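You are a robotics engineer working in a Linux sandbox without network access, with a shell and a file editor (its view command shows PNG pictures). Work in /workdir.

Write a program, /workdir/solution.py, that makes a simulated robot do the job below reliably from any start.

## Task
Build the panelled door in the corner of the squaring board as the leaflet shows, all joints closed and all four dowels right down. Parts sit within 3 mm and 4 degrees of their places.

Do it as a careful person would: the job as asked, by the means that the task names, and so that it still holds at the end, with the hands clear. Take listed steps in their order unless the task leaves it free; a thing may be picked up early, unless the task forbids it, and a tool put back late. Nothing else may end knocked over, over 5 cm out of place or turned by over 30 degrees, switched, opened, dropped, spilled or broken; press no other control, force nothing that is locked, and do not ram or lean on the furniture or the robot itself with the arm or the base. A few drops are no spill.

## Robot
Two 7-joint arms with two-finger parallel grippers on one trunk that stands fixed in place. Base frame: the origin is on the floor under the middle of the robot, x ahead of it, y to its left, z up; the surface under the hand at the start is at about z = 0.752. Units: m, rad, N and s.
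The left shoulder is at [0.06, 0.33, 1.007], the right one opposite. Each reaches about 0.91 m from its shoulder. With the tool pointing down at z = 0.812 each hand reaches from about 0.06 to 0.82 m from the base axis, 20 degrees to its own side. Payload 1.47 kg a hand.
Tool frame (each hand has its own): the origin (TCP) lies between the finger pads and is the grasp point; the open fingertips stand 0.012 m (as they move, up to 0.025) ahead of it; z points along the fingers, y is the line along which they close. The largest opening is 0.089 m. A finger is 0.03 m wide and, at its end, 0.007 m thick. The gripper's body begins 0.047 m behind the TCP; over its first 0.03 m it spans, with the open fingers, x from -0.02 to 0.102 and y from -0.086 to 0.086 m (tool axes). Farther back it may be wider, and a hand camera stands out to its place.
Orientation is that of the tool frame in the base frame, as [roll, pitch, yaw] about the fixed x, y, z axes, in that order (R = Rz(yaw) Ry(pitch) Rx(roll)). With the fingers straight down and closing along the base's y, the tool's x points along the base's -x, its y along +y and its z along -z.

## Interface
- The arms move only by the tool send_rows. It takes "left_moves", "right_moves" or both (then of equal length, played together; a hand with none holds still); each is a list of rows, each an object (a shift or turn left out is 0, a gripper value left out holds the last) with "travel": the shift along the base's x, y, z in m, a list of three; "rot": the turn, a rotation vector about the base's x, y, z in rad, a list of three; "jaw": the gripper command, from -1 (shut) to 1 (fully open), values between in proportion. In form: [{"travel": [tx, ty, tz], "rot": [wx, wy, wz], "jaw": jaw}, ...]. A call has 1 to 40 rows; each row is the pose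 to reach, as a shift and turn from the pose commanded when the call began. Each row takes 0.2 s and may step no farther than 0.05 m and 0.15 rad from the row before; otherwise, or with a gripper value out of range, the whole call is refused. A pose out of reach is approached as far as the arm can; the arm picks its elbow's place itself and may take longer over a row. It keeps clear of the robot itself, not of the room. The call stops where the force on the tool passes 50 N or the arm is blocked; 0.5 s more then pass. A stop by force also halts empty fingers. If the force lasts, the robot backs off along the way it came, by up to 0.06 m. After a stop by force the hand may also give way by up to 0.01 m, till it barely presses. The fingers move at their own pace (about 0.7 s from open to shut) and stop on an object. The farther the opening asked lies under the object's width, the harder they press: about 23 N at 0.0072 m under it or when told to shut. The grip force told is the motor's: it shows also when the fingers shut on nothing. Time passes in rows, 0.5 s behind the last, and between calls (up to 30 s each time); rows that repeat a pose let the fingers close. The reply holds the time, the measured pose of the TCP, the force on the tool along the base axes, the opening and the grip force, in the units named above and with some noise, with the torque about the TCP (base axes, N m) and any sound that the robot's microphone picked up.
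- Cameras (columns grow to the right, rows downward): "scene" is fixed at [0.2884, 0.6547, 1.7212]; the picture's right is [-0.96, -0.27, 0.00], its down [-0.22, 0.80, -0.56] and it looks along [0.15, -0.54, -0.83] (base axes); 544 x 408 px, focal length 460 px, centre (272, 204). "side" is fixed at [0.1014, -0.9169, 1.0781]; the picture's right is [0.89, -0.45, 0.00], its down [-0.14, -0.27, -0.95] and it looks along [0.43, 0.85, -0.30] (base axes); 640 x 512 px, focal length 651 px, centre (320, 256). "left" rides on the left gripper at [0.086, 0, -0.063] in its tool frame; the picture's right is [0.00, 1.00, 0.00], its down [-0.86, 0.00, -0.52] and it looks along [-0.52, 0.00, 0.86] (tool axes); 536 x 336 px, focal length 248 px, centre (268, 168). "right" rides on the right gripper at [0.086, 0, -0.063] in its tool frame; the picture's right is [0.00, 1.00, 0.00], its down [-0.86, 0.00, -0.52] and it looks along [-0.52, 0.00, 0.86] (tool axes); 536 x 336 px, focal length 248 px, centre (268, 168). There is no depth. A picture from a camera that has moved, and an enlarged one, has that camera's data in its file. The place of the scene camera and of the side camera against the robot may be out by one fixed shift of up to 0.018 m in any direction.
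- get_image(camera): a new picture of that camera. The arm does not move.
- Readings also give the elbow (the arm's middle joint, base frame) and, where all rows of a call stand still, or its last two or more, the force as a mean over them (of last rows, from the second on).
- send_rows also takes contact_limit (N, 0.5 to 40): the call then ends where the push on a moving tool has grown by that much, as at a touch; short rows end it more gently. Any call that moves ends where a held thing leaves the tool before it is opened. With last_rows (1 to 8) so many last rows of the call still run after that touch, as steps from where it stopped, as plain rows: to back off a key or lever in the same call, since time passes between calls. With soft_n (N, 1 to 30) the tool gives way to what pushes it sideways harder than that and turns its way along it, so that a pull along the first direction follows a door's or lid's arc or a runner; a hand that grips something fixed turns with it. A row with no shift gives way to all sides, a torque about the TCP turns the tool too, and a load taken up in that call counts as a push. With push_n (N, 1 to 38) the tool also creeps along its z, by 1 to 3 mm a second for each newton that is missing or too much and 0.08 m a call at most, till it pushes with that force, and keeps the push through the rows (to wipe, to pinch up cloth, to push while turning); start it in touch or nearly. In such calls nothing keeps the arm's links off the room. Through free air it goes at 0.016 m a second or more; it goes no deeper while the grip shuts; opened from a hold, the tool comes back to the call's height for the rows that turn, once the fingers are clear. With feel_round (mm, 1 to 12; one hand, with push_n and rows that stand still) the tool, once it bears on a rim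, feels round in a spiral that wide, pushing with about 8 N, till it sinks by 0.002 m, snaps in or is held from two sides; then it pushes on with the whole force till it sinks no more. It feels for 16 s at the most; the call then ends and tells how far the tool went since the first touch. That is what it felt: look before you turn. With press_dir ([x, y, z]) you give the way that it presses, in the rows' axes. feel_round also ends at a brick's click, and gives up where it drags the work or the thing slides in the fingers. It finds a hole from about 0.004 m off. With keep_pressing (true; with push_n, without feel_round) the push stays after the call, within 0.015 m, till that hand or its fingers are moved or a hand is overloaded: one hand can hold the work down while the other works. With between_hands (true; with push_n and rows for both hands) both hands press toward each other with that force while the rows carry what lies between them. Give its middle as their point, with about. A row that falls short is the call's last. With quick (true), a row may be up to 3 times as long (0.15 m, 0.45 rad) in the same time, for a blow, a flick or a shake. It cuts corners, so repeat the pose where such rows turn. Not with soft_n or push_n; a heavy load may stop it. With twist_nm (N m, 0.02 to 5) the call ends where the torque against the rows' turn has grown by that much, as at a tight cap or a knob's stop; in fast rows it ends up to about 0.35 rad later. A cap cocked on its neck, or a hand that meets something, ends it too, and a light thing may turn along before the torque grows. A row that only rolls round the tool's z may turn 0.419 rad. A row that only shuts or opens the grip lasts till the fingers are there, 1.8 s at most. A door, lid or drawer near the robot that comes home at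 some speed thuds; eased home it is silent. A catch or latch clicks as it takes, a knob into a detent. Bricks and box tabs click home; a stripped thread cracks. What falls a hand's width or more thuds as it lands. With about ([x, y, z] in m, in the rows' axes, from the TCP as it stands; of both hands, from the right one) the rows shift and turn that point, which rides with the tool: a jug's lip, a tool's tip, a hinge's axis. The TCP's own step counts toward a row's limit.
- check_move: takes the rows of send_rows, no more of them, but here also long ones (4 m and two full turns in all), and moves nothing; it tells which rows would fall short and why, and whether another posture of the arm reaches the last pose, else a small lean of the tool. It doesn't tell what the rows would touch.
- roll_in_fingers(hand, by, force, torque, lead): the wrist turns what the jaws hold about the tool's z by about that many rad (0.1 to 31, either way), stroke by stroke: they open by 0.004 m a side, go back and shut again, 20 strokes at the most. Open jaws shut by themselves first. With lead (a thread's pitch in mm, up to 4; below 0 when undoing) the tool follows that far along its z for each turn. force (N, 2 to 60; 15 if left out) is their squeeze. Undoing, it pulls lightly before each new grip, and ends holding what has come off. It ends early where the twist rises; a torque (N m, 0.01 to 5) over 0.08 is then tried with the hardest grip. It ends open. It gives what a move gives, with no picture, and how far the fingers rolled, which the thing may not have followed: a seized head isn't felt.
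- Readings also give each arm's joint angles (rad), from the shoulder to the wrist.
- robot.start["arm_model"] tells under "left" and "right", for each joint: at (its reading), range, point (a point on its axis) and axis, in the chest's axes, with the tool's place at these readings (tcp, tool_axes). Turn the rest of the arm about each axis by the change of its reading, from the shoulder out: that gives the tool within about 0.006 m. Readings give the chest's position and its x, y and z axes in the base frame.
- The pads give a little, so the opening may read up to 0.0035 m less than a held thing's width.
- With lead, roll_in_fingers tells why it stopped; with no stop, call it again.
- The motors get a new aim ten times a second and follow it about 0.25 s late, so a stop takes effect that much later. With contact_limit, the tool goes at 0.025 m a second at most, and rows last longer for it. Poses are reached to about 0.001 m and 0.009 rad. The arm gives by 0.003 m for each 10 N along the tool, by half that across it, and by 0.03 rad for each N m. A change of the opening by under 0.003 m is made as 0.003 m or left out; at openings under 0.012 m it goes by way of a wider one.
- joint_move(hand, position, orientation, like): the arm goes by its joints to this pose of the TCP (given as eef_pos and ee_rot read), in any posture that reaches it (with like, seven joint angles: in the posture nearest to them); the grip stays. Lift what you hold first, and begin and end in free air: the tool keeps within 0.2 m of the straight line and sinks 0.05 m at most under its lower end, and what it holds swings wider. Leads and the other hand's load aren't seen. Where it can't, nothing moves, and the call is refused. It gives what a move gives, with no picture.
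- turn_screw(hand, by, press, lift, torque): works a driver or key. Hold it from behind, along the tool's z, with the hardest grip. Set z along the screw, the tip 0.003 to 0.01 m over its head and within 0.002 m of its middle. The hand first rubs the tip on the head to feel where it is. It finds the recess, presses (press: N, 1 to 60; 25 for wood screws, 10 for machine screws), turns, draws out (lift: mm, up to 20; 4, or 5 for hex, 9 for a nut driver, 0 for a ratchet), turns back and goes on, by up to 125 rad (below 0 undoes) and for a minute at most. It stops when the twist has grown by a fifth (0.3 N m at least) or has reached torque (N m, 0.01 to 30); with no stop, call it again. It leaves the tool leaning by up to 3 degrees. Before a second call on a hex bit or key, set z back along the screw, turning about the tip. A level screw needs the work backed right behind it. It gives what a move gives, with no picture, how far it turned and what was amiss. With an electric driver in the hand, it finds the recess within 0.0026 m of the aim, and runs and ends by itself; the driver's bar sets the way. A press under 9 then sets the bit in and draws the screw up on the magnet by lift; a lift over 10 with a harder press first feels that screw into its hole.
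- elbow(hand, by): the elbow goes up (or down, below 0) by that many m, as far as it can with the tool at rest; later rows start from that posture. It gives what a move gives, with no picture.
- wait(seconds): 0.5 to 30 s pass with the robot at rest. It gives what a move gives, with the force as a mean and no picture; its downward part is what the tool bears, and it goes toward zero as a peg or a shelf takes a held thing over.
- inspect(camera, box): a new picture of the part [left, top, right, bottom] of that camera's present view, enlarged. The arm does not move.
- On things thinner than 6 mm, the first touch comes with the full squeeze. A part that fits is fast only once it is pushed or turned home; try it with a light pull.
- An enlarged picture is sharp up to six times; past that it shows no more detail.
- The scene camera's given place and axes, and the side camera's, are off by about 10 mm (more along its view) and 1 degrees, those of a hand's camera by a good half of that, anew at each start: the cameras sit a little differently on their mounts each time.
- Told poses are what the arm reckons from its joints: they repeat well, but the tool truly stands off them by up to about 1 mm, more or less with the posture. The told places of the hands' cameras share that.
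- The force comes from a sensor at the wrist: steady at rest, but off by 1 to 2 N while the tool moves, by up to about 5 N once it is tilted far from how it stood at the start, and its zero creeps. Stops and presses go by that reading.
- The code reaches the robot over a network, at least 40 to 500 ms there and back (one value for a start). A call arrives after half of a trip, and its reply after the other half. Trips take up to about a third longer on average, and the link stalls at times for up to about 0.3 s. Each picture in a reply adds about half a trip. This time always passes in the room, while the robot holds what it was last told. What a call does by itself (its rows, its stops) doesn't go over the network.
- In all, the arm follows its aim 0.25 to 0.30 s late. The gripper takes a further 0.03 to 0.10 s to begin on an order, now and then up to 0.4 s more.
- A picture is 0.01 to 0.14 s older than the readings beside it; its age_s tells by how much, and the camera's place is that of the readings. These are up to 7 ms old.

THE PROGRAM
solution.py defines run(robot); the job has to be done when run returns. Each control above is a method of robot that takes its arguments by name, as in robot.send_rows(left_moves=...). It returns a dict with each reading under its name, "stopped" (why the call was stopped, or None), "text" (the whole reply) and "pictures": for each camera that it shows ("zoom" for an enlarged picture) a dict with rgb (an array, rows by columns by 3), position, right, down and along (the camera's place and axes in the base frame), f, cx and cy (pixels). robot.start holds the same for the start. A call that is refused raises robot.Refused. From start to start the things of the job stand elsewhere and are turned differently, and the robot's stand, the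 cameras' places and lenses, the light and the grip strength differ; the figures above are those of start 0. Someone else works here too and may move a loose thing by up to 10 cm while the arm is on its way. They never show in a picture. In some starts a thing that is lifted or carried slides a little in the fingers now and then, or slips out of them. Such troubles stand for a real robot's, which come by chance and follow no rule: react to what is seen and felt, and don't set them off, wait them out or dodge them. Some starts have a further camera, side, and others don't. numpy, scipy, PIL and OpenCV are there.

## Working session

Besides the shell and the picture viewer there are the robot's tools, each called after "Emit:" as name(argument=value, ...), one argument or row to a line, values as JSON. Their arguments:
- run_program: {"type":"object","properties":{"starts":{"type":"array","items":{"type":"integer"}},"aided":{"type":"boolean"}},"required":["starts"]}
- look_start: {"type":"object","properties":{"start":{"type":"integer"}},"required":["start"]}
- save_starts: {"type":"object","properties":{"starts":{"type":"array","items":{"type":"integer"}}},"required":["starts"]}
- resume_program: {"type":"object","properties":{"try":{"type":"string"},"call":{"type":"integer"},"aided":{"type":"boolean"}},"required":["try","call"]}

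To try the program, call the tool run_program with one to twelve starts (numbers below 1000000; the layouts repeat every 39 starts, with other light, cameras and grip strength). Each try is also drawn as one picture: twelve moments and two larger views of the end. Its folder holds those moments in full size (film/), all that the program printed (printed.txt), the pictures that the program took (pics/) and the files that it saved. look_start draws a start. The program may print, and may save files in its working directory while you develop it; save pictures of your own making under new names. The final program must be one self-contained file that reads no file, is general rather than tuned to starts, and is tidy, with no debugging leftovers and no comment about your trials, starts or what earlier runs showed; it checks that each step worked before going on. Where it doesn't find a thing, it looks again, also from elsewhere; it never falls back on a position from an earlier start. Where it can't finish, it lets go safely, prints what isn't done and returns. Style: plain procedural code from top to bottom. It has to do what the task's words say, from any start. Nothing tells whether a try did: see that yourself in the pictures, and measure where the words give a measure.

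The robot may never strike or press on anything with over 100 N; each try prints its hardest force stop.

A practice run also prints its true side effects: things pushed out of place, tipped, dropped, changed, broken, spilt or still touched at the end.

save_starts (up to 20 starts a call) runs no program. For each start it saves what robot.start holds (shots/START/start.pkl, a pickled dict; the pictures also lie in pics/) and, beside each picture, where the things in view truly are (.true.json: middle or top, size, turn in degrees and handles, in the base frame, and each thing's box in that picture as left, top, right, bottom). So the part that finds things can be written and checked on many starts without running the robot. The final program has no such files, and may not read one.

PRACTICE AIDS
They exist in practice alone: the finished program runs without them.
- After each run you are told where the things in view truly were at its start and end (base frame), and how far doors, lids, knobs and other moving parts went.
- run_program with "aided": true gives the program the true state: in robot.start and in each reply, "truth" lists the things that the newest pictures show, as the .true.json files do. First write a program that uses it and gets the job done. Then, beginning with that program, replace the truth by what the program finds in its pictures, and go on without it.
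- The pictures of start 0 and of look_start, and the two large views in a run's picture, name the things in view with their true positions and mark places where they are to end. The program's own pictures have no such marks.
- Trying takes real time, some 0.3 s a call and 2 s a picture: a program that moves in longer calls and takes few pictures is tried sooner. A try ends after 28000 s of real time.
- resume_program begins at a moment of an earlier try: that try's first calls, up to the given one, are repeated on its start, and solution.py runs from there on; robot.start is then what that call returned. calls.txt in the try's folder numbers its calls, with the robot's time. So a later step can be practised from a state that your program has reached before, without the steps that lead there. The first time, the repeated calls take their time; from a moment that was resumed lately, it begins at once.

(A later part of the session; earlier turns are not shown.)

```bash
cd /workdir && cat src/p1_geometry.py src/p2*.py
```

```text
"""Build the panelled door in the corner of the squaring board.

Poses are 4 x 4 matrices in the base frame (m, rad). A hand's frame lies at its TCP, with z up along the
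hand and x toward its camera. A part's frame lies in the middle of its underside, with x along it and the
groove of a stile or end rail toward -y. The board's frame lies in the corner between its fences, with
x ("u") toward the robot and y ("v") to the right.
"""
import functools
import itertools

import cv2
import numpy as np
from scipy.ndimage import gaussian_filter, gaussian_filter1d, map_coordinates
from scipy.spatial.transform import Rotation

PI = np.pi
SIDES = {"left": 1, "right": -1}
BOARD_TOP = 0.752
TABLE_TOP = BOARD_TOP - 0.012
FULL_OPENING = 0.0887
COUNTS = {"stile": 2, "end rail": 2, "lock rail": 1, "holder": 1, "muntin": 2, "panel": 4}

state = {}


class Unfinished(Exception):
    """The job cannot go on."""


# ---------------------------------------------------------------- geometry

def turn(vector):
    return cv2.Rodrigues(np.asarray(vector, float))[0]


def turn_vector(matrix):
    return Rotation.from_matrix(matrix[:3, :3]).as_rotvec()


def frame(x=0.0, y=0.0, z=0.0, yaw=0.0, pitch=0.0, roll=0.0):
    """A pose; a positive pitch raises its x axis."""
    pose = np.eye(4)
    pose[:3, :3] = turn((0, 0, yaw)) @ turn((0, -pitch, 0)) @ turn((roll, 0, 0))
    pose[:3, 3] = x, y, z
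    return pose


def raised(pose, height):
    return frame(z=height) @ pose


def nudged(pose, change):
    """The pose after a shift and a turn (six numbers) in its own axes."""
    step = frame(*change[:3])
    step[:3, :3] = turn(change[3:])
    return pose @ step


def carried(pose, points):
    return np.asarray(points) @ pose[:3, :3].T + pose[:3, 3]


def relative(base, pose):
    return np.linalg.inv(base) @ pose


def heading(pose):
    return np.arctan2(pose[1, 0], pose[0, 0])


def wrapped(angle, period=2 * PI):
    return (angle + period / 2) % period - period / 2


def distance(one, other):
    return np.linalg.norm(one[:3, 3] - other[:3, 3])


def box(x0, x1, y0, y1, z0, z1, within=np.eye(4)):
    """A box as the pose of its middle and its half sizes."""
    return within @ frame((x0 + x1) / 2, (y0 + y1) / 2, (z0 + z1) / 2), np.abs([x1 - x0, y1 - y0, z1 - z0]) / 2


def slab(length, width, z0, z1):
    return box(-length / 2, length / 2, -width / 2, width / 2, z0, z1)


def ground(z):
    return box(0, 2, -1, 1, z - 0.1, z)


def placed(pose, boxes):
    return [(pose @ middle, half) for middle, half in boxes]


def corners(middle, half):
    return carried(middle, np.array(list(itertools.product((-1, 1), repeat=3))) * half)


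def lowest(boxes):
    return min(middle[2, 3] - np.abs(middle[2, :3]) @ half for middle, half in boxes)


def clearance(these, those):
    """The smallest gap between two sets of boxes, negative where they overlap."""
    if not these or not those:
        return 1.0
    (one, half_one), (other, half_other) = (map(np.array, zip(*boxes)) for boxes in (these, those))
    apart = np.linalg.norm(one[:, None, :3, 3] - other[:, :3, 3], axis=2)
    apart -= np.linalg.norm(half_one, axis=1)[:, None] + np.linalg.norm(half_other, axis=1)
    i, j = np.nonzero(apart <= max(apart.min(), 0.03))
    a, b = one[i, :3, :3].transpose(0, 2, 1), other[j, :3, :3].transpose(0, 2, 1)
    axes = np.concatenate([a, b, np.cross(a[:, :, None], b[:, None]).reshape(-1, 9, 3)], axis=1)
    gaps = np.abs(np.einsum("nak,nk->na", axes, one[i, :3, 3] - other[j, :3, 3]))
    for own, half in ((a, half_one[i]), (b, half_other[j])):
        gaps -= np.einsum("nab,nb->na", np.abs(axes @ own.transpose(0, 2, 1)), half)
    length = np.linalg.norm(axes, axis=2)
    return np.where(length > 0.05, gaps / np.maximum(length, 0.05), -1).max(axis=1).min()


def fingertip(opening):
    """How far the fingertips stand out beyond the TCP."""
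    return np.sqrt(0.055 ** 2 - (opening / 2 - 0.009) ** 2) - 0.0298


def finger_boxes(opening):
    end, inner = -fingertip(opening), opening / 2
    return [part for s in (1, -1) for part in (
        box(-0.015, 0.015, s * inner, s * (inner + 0.0065), end, end + 0.04),
        box(-0.009, 0.009, s * inner, s * (inner + 0.0125), end + 0.008, end + 0.04),
        box(-0.02, 0.02, s * inner, s * (inner + 0.025), end + 0.04, end + 0.055))]


def palm_boxes(opening):
    return [box(-0.02, 0.02, -opening / 2 - 0.042, opening / 2 + 0.042, 0.055 - fingertip(opening), 0.08),
            box(-0.06, 0.05, -0.055, 0.055, 0.047, 0.3), box(0.05, 0.115, -0.025, 0.025, 0.047, 0.11)]


# ---------------------------------------------------------------- shapes of the things

BRIGHT, RED, ANY = range(3)
SIDE, END, HOLE = range(3)


def line(start, end, contrast=BRIGHT, outward=None, group=None):
    """Short pieces of an edge: middle, half run, outward normal, contrast and group. Outside is to the right."""
    start, end = np.array(start), np.array(end)
    run, length = end - start, np.linalg.norm(end - start)
    count = int(np.clip(length / 0.005, 1, 24))
    outward = np.cross(run / length, (0, 0, 1)) if outward is None else outward
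    group = (END if abs(outward[0]) > 0.7 else SIDE) if group is None else group
    return [[*(start + run * (i + 0.5) / count), *(run / length * min(length / 2, 0.002)), *outward, contrast, group]
            for i in range(count)]


def rectangle(length, width, z, contrast=BRIGHT, inset=0.002):
    x, y = length / 2, width / 2
    return [piece for s in (1, -1) for piece in
            line((s * (x - inset), s * y, z), (s * (inset - x), s * y, z), contrast)
            + line((s * x, s * (inset - y), z), (s * x, s * (y - inset), z), contrast)]


def hole(x, y, z, radius):
    pieces = []
    for angle in np.arange(8) * PI / 4:
        ray, along = np.array([np.cos(angle), np.sin(angle), 0]), np.array([np.sin(angle), -np.cos(angle), 0])
        rim = np.array([x, y, z]) + radius * ray
        pieces += line(rim - 0.001 * along, rim + 0.001 * along, group=HOLE)
    return pieces


def tenoned(body, width, length, tongue):
    """The edges of a rail or muntin."""
    pieces = []
    for s in (1, -1):
        x, y, tip, side = s * body / 2, s * width / 2, s * length / 2, s * tongue / 2
        pieces += line((x - s * 0.002, y, 0.02), (s * 0.002 - x, y, 0.02))
        pieces += line((x, s * 0.002 - y, 0.02), (x, -side - s * 0.001, 0.02))
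        pieces += line((x, side + s * 0.001, 0.02), (x, y - s * 0.002, 0.02))
        pieces += line((tip, s * 0.003 - side, 0.013), (tip, side - s * 0.003, 0.013))
        if length - body > 0.03:
            pieces += line((x + s * 0.004, -side, 0.013), (tip - s * 0.004, -side, 0.013))
            pieces += line((tip - s * 0.004, side, 0.013), (x + s * 0.004, side, 0.013))
    return pieces


def board_edges():
    fence = [(-0.02, -0.02), (0.161, -0.02), (0.161, 0), (0, 0), (0, 0.3), (-0.02, 0.3), (-0.02, -0.02)]
    plate = [(0.175, -0.02), (0.301, -0.02), (0.301, 0.3), (0.015, 0.3)]
    pieces = []
    for points, z, contrast in ((fence, 0.012, BRIGHT), (plate, 0.0, RED)):
        for start, end in zip(points, points[1:]):
            start, end = np.array([*start, z]), np.array([*end, z])
            inset = 0.003 * (end - start) / np.linalg.norm(end - start)
            pieces += line(start + inset, end - inset, contrast)
    return pieces


LEAN = 0.47
ON_EDGE = {"stile": (0.29, 0.04), "end rail": (0.122, 0.04), "lock rail": (0.122, 0.04), "muntin": (0.0844, 0.03)}
RAIL_EDGES = tenoned(0.1218, 0.04, 0.1778, 0.026)
RAIL_BOXES = [slab(0.122, 0.04, 0, 0.02), slab(0.178, 0.026, 0.007, 0.013)]
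EDGES = {kind: np.array(pieces) for kind, pieces in {
    "stile": rectangle(0.29, 0.04, 0.02) + hole(0.125, -0.005, 0.02, 0.0052) + hole(-0.125, -0.005, 0.02, 0.0052),
    "end rail": RAIL_EDGES + hole(0.076, 0, 0.013, 0.0055) + hole(-0.076, 0, 0.013, 0.0055),
    "lock rail": RAIL_EDGES,
    "muntin": tenoned(0.0844, 0.03, 0.0968, 0.016),
    "panel": rectangle(0.0968, 0.058, 0.0125, RED, 0.004) + rectangle(0.0826, 0.0434, 0.0125, ANY)
    + rectangle(0.0702, 0.0312, 0.02, ANY),
    "holder": rectangle(0.084, 0.084, 0.024),
    "board": board_edges(),
    "leaflet": line((0, 0.208, 0.002), (0, -0.208, 0.002)) + [
        piece for s in (1, -1) for piece in
        line((0.005, s * 0.21, 0.01), (0.08 * np.sin(LEAN), s * 0.21, 0.08 * np.cos(LEAN)), outward=(0, s, 0))],
    **{kind + " on edge": rectangle(length, 0.02, height) for kind, (length, height) in ON_EDGE.items()},
}.items()}
BOXES = {
    "stile": [slab(0.29, 0.04, 0, 0.02)],
    "end rail": RAIL_BOXES,
    "lock rail": RAIL_BOXES,
    "muntin": [slab(0.0844, 0.03, 0, 0.02), slab(0.0968, 0.016, 0.007, 0.013)],
    "panel": [slab(0.0968, 0.058, 0.0075, 0.0125), slab(0.0702, 0.0312, 0, 0.02)],
    "holder": [slab(0.084, 0.084, 0, 0.024)],
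    "dowel": [slab(0.01, 0.01, 0, 0.05)],
    "board": [box(-0.02, 0.301, -0.02, 0.3, -0.012, 0), box(-0.02, 0, -0.02, 0.3, 0, 0.012),
              box(0, 0.161, -0.02, 0, 0, 0.012)],
    "leaflet": [box(0, 0.08, -0.21, 0.21, 0, 0.3, frame(pitch=-LEAN)), box(0.1, 0.193, -0.21, 0.21, 0, 0.15)],
    **{kind + " on edge": [slab(length, 0.02, 0, height)] for kind, (length, height) in ON_EDGE.items()},
}


def boxes_of(things):
    return [item for thing in things for item in placed(thing["pose"], BOXES[thing["kind"]])]


def bodies_of(things):
    """The boxes of these things without their tenons and tongues, which may lie inside other parts."""
    return [(middle, half) for middle, half in boxes_of(things) if half[2] > 0.004]


def others(*left_out):
    return [thing for thing in state["things"] if all(thing is not one for one in left_out)]


def all_of(*kinds):
    return [thing for thing in state["things"] if thing["kind"] in kinds]


def obstacles(things, floor):
    """The boxes of these things that stand higher than the floor."""
    return [(middle, half) for middle, half in boxes_of(things)
            if middle[2, 3] + np.abs(middle[2, :3]) @ half > floor + 0.002]


def surface(x, y):
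    """The height of the table at a place, or of the board, the holder or the finished door there."""
    flat = boxes_of(all_of("board", "holder")) + [box(0, 0.202, 0, 0.29, 0, 0.02, on_board(0, 0))]
    return max([TABLE_TOP] + [middle[2, 3] + half[2] for middle, half in flat
                              if clearance([box(x, x, y, y, 0, 2)], [(middle, half)]) < 0.002])


def depth_in_work_area(pose):
    """How far a pose lies inside the area that the things took up at the start; negative outside."""
    return cv2.pointPolygonTest(state["work area"], tuple(pose[:2, 3]), True)


def on_board(u, v, yaw=0.0):
    return all_of("board")[0]["pose"] @ frame(u, v, 0, yaw)


def board_place(pose):
    return relative(on_board(0, 0), pose)[:2, 3]


def board_heading(pose):
    return heading(relative(on_board(0, 0), pose))


def grounded(pose):
    """The pose laid level on the board or the table."""
    u, v = board_place(pose)
    return frame(*pose[:2, 3], BOARD_TOP if -0.02 < u < 0.301 and -0.02 < v < 0.3 else TABLE_TOP, heading(pose))

# ---------------------------------------------------------------- seeing

FLAT, FREE = [0, 1, 5], [0, 1, 2, 3, 4, 5]


def eye_of(picture):
    return state["offset"][picture["hand"]] @ picture["told"] @ state["mount"][picture["hand"]]


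def project(picture, points):
    seen = carried(np.linalg.inv(eye_of(picture)), points)
    return picture["f"] * seen[..., :2] / np.maximum(seen[..., 2:], 0.005) + picture["centre"]


def sample(image, pixels):
    flat = pixels.reshape(-1, 2).astype(np.float32)
    row = 1 + int(np.sqrt(len(flat)))
    sheet = np.pad(flat, ((0, row * row - len(flat)), (0, 0))).reshape(row, row, 2)
    values = cv2.remap(image, sheet, None, cv2.INTER_LINEAR).reshape(-1, *image.shape[2:])
    return values[:len(flat)].reshape(pixels.shape[:-1] + image.shape[2:])


def mask_fingers(picture, margin):
    """Note which pixels are clear of the fingers and of the picture's border."""
    clear = np.zeros(picture["rgb"].shape[:2], np.uint8)
    clear[3:-3, 3:-3] = 1
    for middle, half in placed(picture["hand pose"], finger_boxes(picture["opening"])):
        hull = cv2.convexHull(project(picture, corners(middle, half + margin)).astype(np.int32))
        cv2.fillConvexPoly(clear, hull, 0)
    picture["clear"] = clear


def in_view(picture, points, boxes):
    """Which points the picture shows, with these boxes in the way."""
    visible = sample(picture["clear"], project(picture, points)) > 0
    for middle, half in boxes:
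        inverse = np.linalg.inv(middle)
        start = carried(inverse, points)
        run = carried(inverse, eye_of(picture)[:3, 3]) - start + 1e-9
        near, far = (-half - start) / run, (half - start) / run
        visible &= np.minimum(near, far).max(axis=1).clip(0) > np.maximum(near, far).min(axis=1).clip(None, 1)
    return visible


def find_edges(picture, thing, reach, blockers):
    """Look across each visible piece of the thing's edges for a step in the picture. Gives the pieces' points,
    the pixels that they move per metre, the step's offset in pixels (nan for none) and their groups."""
    pose, pieces, eye = thing["pose"], EDGES[thing["kind"]], eye_of(picture)[:3, 3]
    points, run, outward = carried(pose, pieces[:, :3]), pieces[:, 3:6] @ pose[:3, :3].T, pieces[:, 6:9] @ pose[:3, :3].T
    keep = in_view(picture, points + 0.0025 * outward - 0.0003 * pose[:3, 2], blockers)
    keep &= in_view(picture, points - 0.001 * outward + 0.001 * pose[:3, 2], blockers + boxes_of([thing]))
    if not keep.any():
        return points[keep], points[keep], np.zeros(0), np.zeros(0)
    points, run, outward, pieces = points[keep], run[keep], outward[keep], pieces[keep]
    middle = project(picture, points)
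    along = project(picture, points + run) - middle
    across = along[:, ::-1] * (1, -1) / np.linalg.norm(along, axis=1, keepdims=True)
    slope = np.stack([((project(picture, points + 1e-5 * axis) - middle) * across).sum(1) / 1e-5 for axis in np.eye(3)], 1)
    sign = np.sign((slope * outward).sum(1, keepdims=True))
    across, slope = across * sign, slope * sign
    span = np.clip(reach * (slope * outward).sum(1), 1.5, 20)[:, None]
    steps = np.arange(-np.ceil(span.max()) - 3, np.ceil(span.max()) + 3.1, 0.5)
    pixels = (middle[:, None, None] + np.linspace(-1, 1, 5)[:, None, None] * along[:, None, None]
              + steps[:, None] * across[:, None, None])
    colours = sample(picture["rgb"], pixels).mean(axis=1)
    change = -2 * gaussian_filter1d(colours, 1.6, axis=1, order=1)
    change /= gaussian_filter1d(colours, 6, axis=1) + 10
    flank_shows = ((eye - points) * outward).sum(1) > 0.15 * (eye - points) @ pose[:3, 2]
    contrast = np.where((pieces[:, 9] == RED) & flank_shows, BRIGHT, pieces[:, 9])[:, None]
    strength = np.select([contrast == BRIGHT, contrast == RED], [change[..., 0], 3 * (change[..., 0] - change[..., 1])],
                         np.abs(change[..., 0]))
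    before, at, after, steps = strength[:, :-2], strength[:, 1:-1], strength[:, 2:], steps[1:-1]
    merit = np.where((at >= before) & (at > after) & (at > 0.015) & (np.abs(steps) <= span + 0.5),
                     at * np.exp(-(steps / span) ** 2), 0)
    best = np.arange(len(points)), merit.argmax(axis=1)
    offset = steps[best[1]] + 0.25 * (before - after)[best] / np.minimum((before - 2 * at + after)[best], -1e-9)
    return points, slope, np.where(merit[best] > 0, offset, np.nan), pieces[:, 10]


def levers(pose, points, slope):
    """How the edges move in the picture with a small shift and turn of the pose."""
    local = slope @ pose[:3, :3]
    return np.hstack([local, np.cross(carried(np.linalg.inv(pose), points), local)])


def robust_solution(rows, offsets, slack, scale):
    """Least squares that discounts offsets beyond the scale and holds each unknown within about its slack."""
    found = np.isfinite(offsets)
    rows, offsets, solution = rows[found], offsets[found], np.zeros(rows.shape[1])
    for widening in (3, 2, 1, 1):
        weighted = rows.T / (1 + ((offsets - rows @ solution) / (widening * scale[found])) ** 2)
        solution = np.linalg.solve(weighted @ rows + np.diag(1 / np.square(slack)), weighted @ offsets)
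    return solution


def edge_evidence(pictures, thing, reach, blockers):
    return [np.concatenate(part) for part in zip(*(find_edges(p, thing, reach, blockers) for p in pictures))]


def near_boxes(thing, things):
    return boxes_of([other for other in things if other["kind"] == "leaflet"
                     or distance(other["pose"], thing["pose"]) < 0.4])


def fit(pictures, kind, pose, around, reach=0.004, freedom=FLAT):
    """Lay a thing's edges on the pictures. Gives the thing with its support: the share of its side edges, end
    edges and holes that were found where they belong (nan where hardly any are in view)."""
    thing = {"kind": kind, "pose": pose}
    blockers = near_boxes(thing, around)
    for span in (reach, reach, (reach + 0.0015) / 2, 0.0015, 0.0015):
        points, slope, offsets, groups = edge_evidence(pictures, thing, span, blockers)
        scale = np.maximum(0.5, 0.2 * span * np.linalg.norm(slope, axis=1))
        change = np.zeros(6)
        change[freedom] = robust_solution(levers(thing["pose"], points, slope)[:, freedom], offsets,
                                          np.array([0.002, 0.002, 0.002, 0.05, 0.05, 0.03])[freedom], scale)
        thing["pose"] = nudged(thing["pose"], change)
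    close = np.abs(offsets) < np.maximum(1.0, 0.0008 * np.linalg.norm(slope, axis=1))
    thing["support"] = np.array([close[groups == g].mean() if (groups == g).sum() > 3 else np.nan for g in range(3)])
    thing["seen"] = close.sum() / len(EDGES[kind])
    return thing


def fit_either_way(pictures, kind, pose, around, reach, freedom=FLAT):
    """Fit a part, telling by the holes which way a stile lies."""
    thing = fit(pictures, kind, pose, around, reach, freedom)
    if kind != "stile":
        return thing
    turned = fit(pictures, kind, thing["pose"] @ frame(yaw=PI), around, 0.002, freedom)
    return max(thing, turned, key=lambda one: np.nan_to_num(one["support"][HOLE]))


def calibrate(hand, pictures, mount, pose):
    """Fit the camera's place on its mount together with the board's pose, from a guess at each. Gives both."""
    board, state["mount"][hand] = {"kind": "board", "pose": pose}, mount
    for reach in (0.016, 0.014, 0.012, 0.01, 0.007, 0.005, 0.003, 0.002, 0.002):
        equations = []
        for picture in pictures:
            mask_fingers(picture, min(reach, 0.008))
            points, slope, offsets, _ = find_edges(picture, board, reach, [])
            rows = np.hstack([-levers(eye_of(picture), points, slope), levers(board["pose"], points, slope)[:, FLAT]])
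            equations.append((rows, offsets, np.maximum(0.5, 0.25 * reach * np.linalg.norm(slope, axis=1))))
        rows, offsets, scale = map(np.concatenate, zip(*equations))
        solution = robust_solution(rows, offsets, [0.003] * 3 + [0.005] * 3 + [0.003, 0.003, 0.03], scale)
        state["mount"][hand] = nudged(state["mount"][hand], solution[:6])
        board["pose"] = board["pose"] @ frame(*solution[6:8], yaw=solution[8])
    return fit(pictures, "board", board["pose"], [], 0.002), state["mount"][hand]


CELL = 0.002


def plan_view(pictures, grid, z, contrast, known):
    """The direction of the pictures' edges on a level plane, merged, each edge counting one at most."""
    total, weight = np.zeros((2,) + grid.shape[:2], np.float32), np.zeros(grid.shape[:2], np.float32)
    for picture in pictures:
        pixels = project(picture, np.dstack([grid, np.full(grid.shape[:2], z)]))
        clear = picture["clear"].copy()
        for middle, half in known:
            above = np.maximum(corners(middle, half), (-np.inf, -np.inf, z))
            cv2.fillConvexPoly(clear, cv2.convexHull(project(picture, above).astype(np.int32)), 0)
        valid = cv2.erode(sample(clear, pixels), np.ones((3, 3)))
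        light = np.log(sample(cv2.GaussianBlur(picture["rgb"], (0, 0), 0.8), pixels) + 10)
        plane = 3 * (light[..., 0] - light[..., 1]) if contrast == RED else 2 * light[..., 0] - light[..., 2]
        slope = np.array(np.gradient(cv2.GaussianBlur(plane, (0, 0), 1.0)))
        total -= valid * slope / (np.hypot(*slope) + 0.03)
        weight += valid
    return total / np.maximum(weight, 1)


def search(pictures, kind, z, region, known, yaws=None, count=8):
    """Scores and poses where a kind of thing at height z best matches the pictures, within (x0, x1, y0, y1)."""
    pieces = EDGES[kind][EDGES[kind][:, 10] != HOLE]
    radius = np.linalg.norm(pieces[:, :2], axis=1).max()
    pad = int(radius / CELL) + 2
    xs, ys = (np.arange(-pad, int((high - low) / CELL) + pad + 1) * CELL + low for low, high in (region[:2], region[2:]))
    grid = np.stack(np.meshgrid(xs, ys, indexing="ij"), axis=2)
    levels = [(0.0 if kind == "leaflet" else piece[2], piece[9] == RED) for piece in pieces]
    views = {level: plan_view(pictures, grid, z + level[0], level[1], known) for level in set(levels)}
    groups = [END] if kind == "leaflet" else [SIDE, END]
    chosen = [np.nonzero(pieces[:, 10] == g)[0] for g in groups]
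    chosen = [group[::1 + len(group) // 30] for group in chosen]
    height, width = len(xs) - 2 * pad, len(ys) - 2 * pad
    best, best_yaw = np.zeros((height, width), np.float32), np.zeros((height, width))
    for yaw in np.arange(*(yaws or (0, PI)), 0.0045 / radius):
        rotation, shares, facing = turn((0, 0, yaw))[:2, :2], [], {}
        for group in chosen:
            shares.append(np.zeros_like(best))
            for k in group:
                key = (levels[k], pieces[k, 9], *np.round(pieces[k, 6:8]))
                if key not in facing:
                    normal = rotation @ pieces[k, 6:8]
                    response = cv2.addWeighted(views[levels[k]][0], normal[0], views[levels[k]][1], normal[1], 0)
                    facing[key] = np.abs(response) if pieces[k, 9] == ANY else response
                i, j = pad + np.round(rotation @ pieces[k, :2] / CELL).astype(int)
                shares[-1] += facing[key][i:i + height, j:j + width]
            shares[-1] /= len(group)
        score = (sum(shares) + np.minimum(shares[0], shares[-1])) / (len(shares) + 1)
        best_yaw[score > best] = yaw
        best = np.maximum(best, score)
    peaks = np.argwhere((best == cv2.dilate(best, np.ones((9, 9)))) & (best > 0.12))
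    peaks = sorted(peaks, key=lambda peak: -best[tuple(peak)])[:count]
    return [(best[i, j], frame(xs[i + pad], ys[j + pad], z, best_yaw[i, j])) for i, j in peaks]


def compare(earlier, picture):
    """Note how much each pixel has changed since an earlier picture from the same place, and what it says for a
    new dowel there: 1 where it has changed and has the colour of walnut, -1 where neither is so."""
    marks = carried(picture["hand pose"], [(x, y, -0.2) for x in (-0.1, 0.05) for y in (-0.1, 0.1)])
    warp = cv2.getPerspectiveTransform(*(np.float32(project(one, marks)) for one in (earlier, picture)))
    then, now = (np.log(cv2.GaussianBlur(one["rgb"][..., :2], (0, 0), 0.7) + 15) for one in (earlier, picture))
    then = cv2.warpPerspective(then, warp, now.shape[1::-1], borderMode=cv2.BORDER_REPLICATE)
    then += np.median(now - then, axis=(0, 1))
    change = np.maximum(now - cv2.dilate(then, None), cv2.erode(then, None) - now).max(axis=2)
    change = cv2.morphologyEx(cv2.GaussianBlur(change, (0, 0), 0.7), cv2.MORPH_CLOSE, np.ones((7, 7)))
    red = now[..., 0] - now[..., 1]
    picture["change"] = np.clip(change / 0.2, 0, 1)
    picture["dowel"] = picture["change"] + np.clip((red - np.percentile(red, 15) - 0.1) / 0.1, 0, 1) - 1


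def votes(pictures, layer, points, boxes):
    """The mean of a layer of the pictures at points, over those that show them past the boxes; less where few do."""
    total, count = np.zeros(len(points)), np.ones(len(points))
    for picture in pictures:
        shown = in_view(picture, points, [])
        shown[shown.copy()] = in_view(picture, points[shown], boxes)
        total += shown * sample(picture[layer], project(picture, points))
        count += shown
    return total / count


def best_rod(pictures, x, y, boxes):
    """The score, middle and axis of the dowel that best fits the pictures near a place."""
    steps = np.moveaxis(np.indices((45, 45, 42)), 0, 3).reshape(-1, 3)
    origin = np.array([x - 22 * CELL, y - 22 * CELL, TABLE_TOP + 0.001])
    boxes = [item for item in boxes if clearance([item], [box(x, x, y, y, 0, 2)]) < 0.12]
    field = gaussian_filter(votes(pictures, "dowel", origin + CELL * steps, boxes).reshape(45, 45, 42), 1.2)
    middles, best = steps[np.argsort(-field.ravel())[:1500]], (-1, None, None)
    for slope, yaw in [(PI / 2, 0), *itertools.product(np.arange(0, 1.2, 0.13), np.arange(120) * PI / 60)]:
        axis = frame(yaw=yaw, pitch=slope)[:3, 0]
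        along = middles.T[:, :, None] + np.outer(axis, np.linspace(-0.023, 0.023, 12) / CELL)[:, None]
        scores = map_coordinates(field, along, order=1).mean(axis=1) - 0.04 * (0 < slope < 1.5) - 0.001 * middles[:, 2]
        if scores.max() > best[0]:
            best = scores.max(), origin + CELL * middles[scores.argmax()], axis
    return best
```

```bash
cd /workdir && cat src/p3*.py src/p4*.py
```

```text
# ---------------------------------------------------------------- moving

TOOL = np.diag([1.0, -1.0, -1.0, 1.0])
CAMERA_AT, CAMERA_AXIS = np.array([0.086, 0, 0.063]), np.array([-0.517, 0, -0.856])


def command(name, **arguments):
    state["reply"] = getattr(state["robot"], name)(**arguments)


def here(hand):
    pose = frame(*state["reply"][hand + "_eef_pos"])
    pose[:3, :3] = Rotation.from_euler("xyz", state["reply"][hand + "_ee_rot"]).as_matrix()
    return state["offset"][hand] @ pose @ TOOL


def reachable(hand, pose, longest=0.632):
    x, y, z = carried(np.linalg.inv(pose), state["shoulder"][hand])
    return 0.18 < np.hypot(np.hypot(x, y) - 0.076, z - 0.2468) < longest and abs(np.arctan2(-y, -x)) < 2.75


def room(pose, opening, boxes, load=()):
    """The gap that a hand, with the boxes of what it holds, leaves to other boxes."""
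    return min(clearance(placed(pose, finger_boxes(opening) + list(load)), boxes),
               clearance(placed(pose, palm_boxes(opening)), boxes) - 0.004)


def arrived(hand, pose):
    """Whether the last call got to its pose. Later rows count from there, or else from where the hand stands."""
    there = not state["reply"]["stopped"] and distance(here(hand), pose) < 0.008
    state["aim"][hand] = pose if there else here(hand)
    return there


def move(hand, *path, opening=None, limit=None, step=0.04):
    """Move straight from pose to pose, or work the fingers only. False where the move was stopped."""
    if opening is not None:
        state["opening"][hand] = opening
    jaw = float(np.clip(2 * state["opening"][hand] / FULL_OPENING - 1, -1, 1))
    poses, start = [], state["aim"][hand]
    for goal in path or [start]:
        shift, spin = (goal - start)[:3, 3], turn_vector(relative(start, goal))
        count = int(np.ceil(max(1, np.linalg.norm(shift) / step, np.linalg.norm(spin) / 0.14)))
        poses += [frame(*shift * share) @ nudged(start, [0, 0, 0, *spin * share])
                  for share in np.arange(1, count + 1) / count]
        start = goal
    while poses:
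        aim, batch, poses = state["aim"][hand], poses[:40], poses[40:]
        rows = [{"travel": (pose - aim)[:3, 3].tolist(), "rot": turn_vector(pose @ np.linalg.inv(aim)).tolist(),
                 "jaw": jaw} for pose in batch]
        command("send_rows", **{hand + "_moves": rows}, **({"contact_limit": limit} if limit else {}))
        if not arrived(hand, batch[-1]):
            return False
    return True


def creep(hand, goal, limit):
    """Go slowly toward a pose, and on after each touch while that gains ground. False where it stays short."""
    left = distance(here(hand), goal)
    while not move(hand, goal, limit=limit, step=0.004):
        left, before = distance(here(hand), goal), left
        if before - left < 0.002 or left < 0.005:
            return False
    return True


def polar(hand, pose):
    """Radius and azimuth about the shoulder, height, turn against the azimuth, and tilt."""
    x, y = pose[:2, 3] - state["shoulder"][hand][:2]
    azimuth, yaw = np.arctan2(y, x), heading(pose)
    return np.array([np.hypot(x, y), azimuth, pose[2, 3], wrapped(yaw - azimuth), *turn_vector(frame(yaw=-yaw) @ pose)])


def swing(hand, start, goal, inward):
    """Poses along an arc about the shoulder, drawn inward at its middle."""
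    first, wrist = polar(hand, start), SIDES[hand] * state["reply"][hand + "_joint angles"][6]
    first[3] = wrist + wrapped(first[3] - wrist)
    change = polar(hand, goal) - first
    length = np.linalg.norm([abs(change[0]) + 2 * inward, change[1] * (first[0] + change[0] / 2), change[2]])
    spin = np.linalg.norm([change[1] + change[3], *change[4:]])
    path = []
    for share in np.linspace(0, 1, 2 + int(max(length / 0.033, spin / 0.125))):
        radius, azimuth, z, twist, *tilt = first + share * change
        x, y = state["shoulder"][hand][:2] + (radius - inward * np.sin(PI * share)) * turn((0, 0, azimuth))[:2, 0]
        path.append(nudged(frame(x, y, z, azimuth + twist), [0, 0, 0, *tilt]))
    return path


def glide(hand, pose):
    """Go to a pose by the joints, which brings the elbow back over the arm."""
    told = relative(state["offset"][hand], pose) @ TOOL
    _, azimuth, _, twist, *_ = SIDES[hand] * polar(hand, pose)
    try:
        command("joint_move", hand=hand, position=told[:3, 3].tolist(), like=[-azimuth, 0.4, 0, 1.8, 0, 0.94, twist],
                orientation=Rotation.from_matrix(told[:3, :3]).as_euler("xyz").tolist())
    except state["robot"].Refused:
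        return False
    return arrived(hand, pose)


def clear_way(hand, goal, opening, held, load):
    """The lowest swing to a pose that keeps clear of everything. A dowel could roll off, so it keeps to the middle."""
    boxes, best, bends = boxes_of(others(held)) + [ground(TABLE_TOP)], None, [0, 0.05, 0.12]
    if held and held["kind"] == "dowel":
        bends.sort(key=lambda bend: -np.mean([depth_in_work_area(pose)
                                              for pose in swing(hand, state["aim"][hand], goal, bend)]))
    for lift, inward in itertools.product((0, 0.012, 0.025, 0.04, 0.06, 0.1), bends):
        path = swing(hand, raised(state["aim"][hand], lift), raised(goal, lift), inward)
        faults = sum(not reachable(hand, pose, 0.645) for pose in path)
        faults += sum(np.clip(0.015 - room(pose, opening, boxes, load), 0, 1) * 1000 for pose in path)
        if best is None or faults < best[0]:
            best = faults, path
        if not faults:
            break
    return best[1]


def travel(hand, goal, opening):
    """Take an empty hand to a pose. False where the move was stopped."""
    path = clear_way(hand, goal, max(state["opening"][hand], opening), None, ())
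    if distance(path[0], state["aim"][hand]) > 0.005:
        move(hand, path[0])
    if len(path) > 4 or abs(state["reply"][hand + "_joint angles"][2]) > 0.4:
        azimuth, radius = (np.array([polar(hand, pose)[k] for pose in path]) for k in (1, 0))
        legs = 1 + int(max(np.ptp(azimuth) / 0.9, radius.min() < min(radius[[0, -1]]) - 0.01))
        for leg in np.array_split(path, legs):
            if not glide(hand, leg[-1]) and not move(hand, *leg):
                return False
    return move(hand, path[-1], goal, opening=opening)


def haul(hand, goal, held, load):
    """Take a hand to a pose with the thing that it holds, whose boxes are the load."""
    return move(hand, *clear_way(hand, goal, state["opening"][hand], held, load), goal)


def park(hand):
    x, y, z = state["shoulder"][hand]
    travel(hand, frame(x + 0.27, y + SIDES[hand] * 0.19, z), FULL_OPENING)


def use(hand):
    """Make way for this hand."""
    if state["active"] != hand:
        park(state["active"])
        state["active"] = hand


def hands():
    return sorted(SIDES, key=lambda hand: hand != state["active"])


def nearer_hand(pose):
    return min(hands(), key=lambda hand: np.linalg.norm(pose[:3, 3] - state["shoulder"][hand]))


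def settle(hand):
    """Let the arm come to rest, and count later rows from where it stands."""
    command("wait", seconds=0.5)
    state["aim"][hand] = here(hand)


def look(hand):
    """Take a picture with a hand's camera."""
    settle(hand)
    shot = state["robot"].get_image(camera=hand)["pictures"][hand]
    told = frame(*shot["position"])
    told[:3, :3] = Rotation.from_matrix(np.transpose([shot["right"], shot["down"], shot["along"]])).as_matrix()
    picture = {"hand": hand, "hand pose": here(hand), "opening": state["reply"][hand + "_grip_width"],
               "told": told, "f": shot["f"], "centre": np.array([shot["cx"], shot["cy"]]) - 0.5,
               "rgb": np.asarray(shot["rgb"], np.float32)}
    mask_fingers(picture, 0.002)
    return picture


def viewpoint(hand, point, offset):
    """A pose from which the camera sees a point: at that offset from it, or as near to that as the arm gets."""
    boxes, toward = boxes_of(state["things"]), (state["shoulder"][hand] - point) * (1, 1, 0)
    sense = 1 if np.linalg.norm(toward) > 0.45 else -1
    for inward in np.arange(0, 0.6, 0.03):
        eye = point + offset + inward * (sense * toward / np.linalg.norm(toward) + (0, 0, 0.4 * (offset[2] < 0.2)))
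        options = []
        for yaw, pitch in itertools.product(np.arange(-12, 12) * PI / 12, (0, 0.15, 0.3, 0.45, 0.55, 0.75)):
            pose = frame(*eye, yaw, pitch) @ frame(*-CAMERA_AT)
            miss = np.arccos(np.clip(pose[:3, :3] @ CAMERA_AXIS @ (point - eye) / np.linalg.norm(point - eye), -1, 1))
            if miss < 0.25 + inward and reachable(hand, pose):
                options.append((miss + 0.05 * abs(yaw), pose))
        for _, pose in sorted(options, key=lambda option: option[0]):
            if room(pose, FULL_OPENING, boxes) > 0.04:
                return pose
    raise Unfinished("a place cannot be looked at")


def look_at(hand, point, offset):
    use(hand)
    travel(hand, viewpoint(hand, np.array(point), np.array(offset)), FULL_OPENING)
    return look(hand)


# ---------------------------------------------------------------- finding things

TABLE = (0.22, 1.0, -0.78, 0.78)
HOLES = [(u, v) for u in (0.025, 0.177) for v in (0.02, 0.27)]
DOWEL_SPOTS = [frame(x, y, 0.006) for x in (-0.022, 0.022) for y in (-0.022, 0.022)]


def trust(thing):
    """How well the pictures bear a fitted thing out, from 0 to 1."""
    side, end, holes = thing["support"]
    return np.nanmin([np.nan_to_num(side), np.fmax(end, holes), 3 * thing["seen"], holes + 0.4])


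def evidence(thing):
    """A measure by which to compare fits to the same pictures."""
    return thing["seen"] * trust(thing)


def identify(pictures, kind, pose, around):
    """Fit a part, telling by the holes which kind a rail is."""
    thing = fit_either_way(pictures, kind, pose, around, 0.005)
    if kind.endswith("rail"):
        drilled = fit(pictures, "end rail", thing["pose"], around, 0.002)
        return drilled if drilled["support"][HOLE] > 0.45 else fit(pictures, "lock rail", thing["pose"], around, 0.002)
    return thing


def detect(pictures, kind, z, region, around):
    """The parts of a kind that the pictures show beside the things around, the surest first."""
    found = []
    for score, pose in search(pictures, kind, z, region, obstacles(around, z)):
        thing = identify(pictures, kind, pose, around)
        thing["merit"] = score * trust(thing)
        level = abs(grounded(thing["pose"])[2, 3] - z) < 0.001
        if thing["kind"] == kind and level and trust(thing) > 0.55 and np.isfinite(thing["support"][END]):
            found.append(thing)
    kept = []
    for thing in sorted(found, key=lambda one: -one["merit"]):
        if clearance(boxes_of([thing]), obstacles(around + kept, z)) > -0.003:
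            kept.append(thing)
    return kept


def find_board(hand, pictures):
    """Find the board with one hand's camera, and from it how that camera sits on its mount."""
    for picture in pictures:
        mask_fingers(picture, 0.008)
    for _, pose in search(pictures, "board", BOARD_TOP, (0.45, 0.95, -0.3, 0.4), [], (PI - 0.4, PI + 0.4), 3):
        middle = carried(pose, (0.14, 0.14, 0))
        views = [look_at(hand, middle, offset) for offset in ((0, -0.155, 0.26), (0.13, 0, 0.23), (0, 0.155, 0.26))]
        fits = []
        for shift in sorted(itertools.product((0, 0.012, -0.012), repeat=3), key=np.linalg.norm):
            x, y, _ = pictures[-1]["told"][:3, :3] @ shift
            fits.append(calibrate(hand, pictures + views, frame(*shift), frame(x, y) @ pose))
            if trust(fits[-1][0]) > 0.85:
                break
        board, state["mount"][hand] = max(fits, key=lambda pair: np.sum(pair[0]["support"][:2]))
        if trust(board) > 0.65:
            return board
        state["mount"][hand] = np.eye(4)
    raise Unfinished("the squaring board was not found")


def sweep_table(hand, shift=0.0):
    """Pictures of one hand's half of the table."""
    spots = ((0.48, 0.5), (0.72, 0.38), (0.45, 0.22), (0.66, 0.02))
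    return [look_at(hand, (x - shift, SIDES[hand] * (y + shift), TABLE_TOP), (0.03, shift, 0.39)) for x, y in spots]


def survey():
    """Find the board, the leaflet and all the parts."""
    pictures = []
    for hand in hands():
        views = sweep_table(hand)
        board = find_board(hand, views)
        if all_of("board"):
            state["offset"][hand] = on_board(0, 0) @ np.linalg.inv(board["pose"])
            state["aim"][hand] = here(hand)
        else:
            state["things"].append(board)
        pictures += views
    stands = [fit(pictures, "leaflet", pose, others(), 0.006)
              for _, pose in search(pictures, "leaflet", TABLE_TOP, TABLE, boxes_of(others()), (-0.6, 0.6), 4)]
    fixed = others() + [stand for stand in sorted(stands, key=lambda one: -one["seen"])[:1] if stand["support"][END] > 0.5]
    for shift in (0.06, -0.06, None):
        state["things"] = list(fixed)
        for kind, count in COUNTS.items():
            state["things"] += detect(pictures, kind, TABLE_TOP, TABLE, others())[:count]
        missing = [kind for kind, count in COUNTS.items() if sum(one["merit"] > 0.3 for one in all_of(kind)) < count]
        if not missing or shift is None:
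            break
        pictures += [picture for hand in hands() for picture in sweep_table(hand, shift)]
    for kind, count in COUNTS.items():
        if len(all_of(kind)) < count:
            raise Unfinished(f"not every {kind} was found")
    spots = [thing["pose"] for thing in others()] + [on_board(u, v) for u in (0, 0.3) for v in (0, 0.3)]
    state["work area"] = cv2.convexHull(np.float32([pose[:2, 3] for pose in spots]))
    state["things"] += [{"kind": "dowel", "pose": pose} for pose in sockets()[4:]]


def confirm(pictures, thing, reach=0.005):
    """Update a thing's pose if the pictures show it about where it was."""
    found = max((fit(pictures, thing["kind"], thing["pose"], others(thing), span) for span in (reach, 0.002)), key=trust)
    if trust(found) > 0.55:
        thing.update(found)
    return trust(found) > 0.55


def detect_askew(pictures, thing, region):
    """The part as the pictures show it, be it flat, on other things or leaning on them; None where they do not."""
    kind, around = thing["kind"], others(thing)
    length, width, _ = 2 * BOXES[kind][0][1]
    slants = [frame(pitch=0.018 * a / length, roll=0.012 * b / width) for a, b in ((0, 0), (1, 0), (-1, 0), (0, 1), (0, -1))]
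    found = []
    for z in TABLE_TOP + np.array([0, 0.01, 0.02, 0.032]):
        poses = [pose for _, pose in search(pictures[:1], kind, z, region, obstacles(around, z + 0.02))
                 if not any(np.linalg.norm((one["pose"] - pose)[:2, 3]) < 0.015 for one in around)]
        for pose, slant in itertools.product(poses[:3], slants):
            one = fit(pictures, kind, pose @ slant, around, 0.007, FREE)
            one = fit_either_way(pictures, kind, one["pose"], around, 0.004, FREE) if one["seen"] > 0.25 else one
            if trust(one) > 0.5 and clearance(bodies_of([one]), bodies_of(around)) > -0.004:
                found.append(one)
        if any(trust(one) > 0.8 for one in found):
            break
    if not found:
        return None
    askew = max(found, key=evidence)
    level = identify(pictures, kind, grounded(askew["pose"]), around)
    if askew["pose"][2, 2] > 0.99 and evidence(level) > 0.85 * evidence(askew):
        return level
    return identify(pictures, kind, askew["pose"], around)


def detect_on_edge(pictures, thing, region):
    """The part as the pictures show it standing on its edge; None where they do not."""
    if thing["kind"] not in ON_EDGE:
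        return None
    found = [one for z in (TABLE_TOP, BOARD_TOP)
             for one in detect(pictures, thing["kind"] + " on edge", z, region, others(thing))]
    for one in found:
        one["pose"] = one["pose"] @ frame(0, 0.01, ON_EDGE[thing["kind"]][1] / 2, roll=PI / 2)
    return max(found, key=lambda one: one["merit"], default=None)


def find_again(hand, thing):
    """Look for a part round its last place, from several sides. Gives the pictures."""
    x, y, z = grounded(thing["pose"])[:3, 3]
    for span, height in ((0.14, 0.28), (0.25, 0.38)):
        pictures = [look_at(hand, (x, y, z), (*offset, height)) for offset in ((0.04, 0), (0, 0.15), (0, -0.15))]
        found = [thing] if confirm(pictures, thing) else []
        if not found or trust(thing) < 0.8:
            region = (x - span, x + span, y - span, y + span)
            found += filter(None, (detect_askew(pictures, thing, region), detect_on_edge(pictures, thing, region)))
        if found:
            best = max(found, key=evidence)
            if best is not thing:
                thing.update(pose=best["pose"], groove=False)
            return pictures
    raise Unfinished(f"the {thing['kind']} is lost")


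def has_moved(hand, thing):
    """Look for a part again. True where it no longer lies as it did."""
    before = thing["pose"]
    find_again(hand, thing)
    return distance(before, thing["pose"]) > 0.004 or abs(heading(relative(before, thing["pose"]))) > 0.1


def sockets():
    """The poses of dowels that stand in the door's holes or in the holder's."""
    return [on_board(u, v) for u, v in HOLES] + [all_of("holder")[0]["pose"] @ spot for spot in DOWEL_SPOTS]


def in_holder(pose):
    return any(distance(pose, socket) < 0.002 for socket in sockets()[4:])


def free_sockets(dowel):
    return [pose for pose in sockets() if all(distance(pose, one["pose"]) > 0.01 for one in all_of("dowel") if one is not dowel)]


def note_table():
    """Take pictures of the door, the way to the holder and the whole table, to tell later where a dowel has fallen."""
    door, holder = on_board(0.101, 0.145), all_of("holder")[0]["pose"]
    hand = nearer_hand(holder)
    wide = sweep_table(*SIDES.keys() - {hand}) + sweep_table(hand)
    near = [look_at(hand, door[:3, 3] + share * (holder - door)[:3, 3], (*offset, 0.26))
            for share in (0, 0.7) for offset in ((0.14, 0), (-0.04, -0.16), (-0.04, 0.16))]
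    state["earlier"] = near, wide[::-1]


def look_again(earlier):
    use(earlier["hand"])
    travel(earlier["hand"], earlier["hand pose"], FULL_OPENING)
    picture = look(earlier["hand"])
    compare(earlier, picture)
    return picture


def locate_dowel(pictures, dowel):
    """How sure it is that the pictures show a dowel, and its pose: in a hole, standing, lying or leaning."""
    boxes = boxes_of(others(dowel))
    for pose in free_sockets(dowel):
        stem = carried(pose, [(0, 0, z) for z in np.linspace(0.026, 0.046, 6)])
        if in_holder(pose) and votes(pictures, "change", stem, boxes).mean() < 0.15:
            return 1.0, pose
    levels = TABLE_TOP + np.array([0.005, 0.017, 0.029, 0.04, 0.055])
    points = np.stack(np.meshgrid(*(np.arange(*TABLE[k:k + 2], 0.004) for k in (0, 2)), levels), axis=3)
    field = np.zeros(points.shape[:3])
    likely = np.any([sample(one["dowel"] * one["clear"], project(one, points)) > 0.5 for one in pictures], axis=0)
    field[likely] = votes(pictures, "dowel", points[likely], boxes).clip(0)
    field = gaussian_filter(field.max(axis=2) ** 2, 2.5)
    peaks = np.argwhere((field == cv2.dilate(field, np.ones((13, 13)))) & (field > 0.25 * field.max()))
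    rods = [best_rod(pictures, *points[i, j, 0, :2], boxes) for i, j in sorted(peaks, key=lambda at: -field[tuple(at)])[:3]]
    if not rods:
        return 0.0, None
    score, middle, axis = max(rods, key=lambda rod: rod[0])
    if axis[2] > 0.99:
        near = [pose for pose in sockets() if np.linalg.norm(pose[:2, 3] - middle[:2]) < 0.004]
        return score, near[0] if near else frame(*middle[:2], surface(*middle[:2]))
    if axis[2] < 0.01:
        middle[2] = surface(*middle[:2]) + 0.005
    return score, frame(*middle - 0.025 * axis, np.arctan2(axis[1], axis[0]), -np.arccos(axis[2]))


def groove_depth(picture, rail, side):
    """How much darker one flank of a rail is at half height than above and below; nan where it is not seen well."""
    x, z = np.meshgrid(np.linspace(-0.05, 0.05, 21), np.linspace(0.001, 0.019, 19))
    points = carried(rail["pose"], np.dstack([x, np.full_like(x, side * 0.02), z]))
    pixels = project(picture, points)
    shown = in_view(picture, points[4] + side * 0.001 * rail["pose"][:3, 1], near_boxes(rail, others()))
    if shown.sum() < 8 or np.linalg.norm(pixels[0, 10] - pixels[-1, 10]) < 7:
        return np.nan
    profile = np.log(sample(picture["rgb"], pixels)[:, shown, 0].mean(axis=1) + 10)
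    return max(min(profile[:i].max(), profile[i:].max()) - profile[i] for i in range(6, 13))


def find_groove(hand, rail):
    """Look at the flanks of an end rail and turn its frame so that the groove lies toward -y."""
    depths = {}
    for side, away in ((1, 0.13), (-1, 0.13), (1, 0.09), (-1, 0.09)):
        middle = carried(rail["pose"], (0, 0, 0.01))
        picture = look_at(hand, middle, grounded(rail["pose"])[:3, :3] @ (0, side * away, 0.17))
        if not confirm([picture], rail) and has_moved(hand, rail):
            return
        depth = groove_depth(picture, rail, side)
        if np.isfinite(depth):
            depths[side] = depth
        if len(depths) == 2:
            break
    if depths:
        if depths.get(1, 0.1) > depths.get(-1, 0.1):
            rail["pose"] = rail["pose"] @ frame(yaw=PI)
        rail["groove"] = True
```

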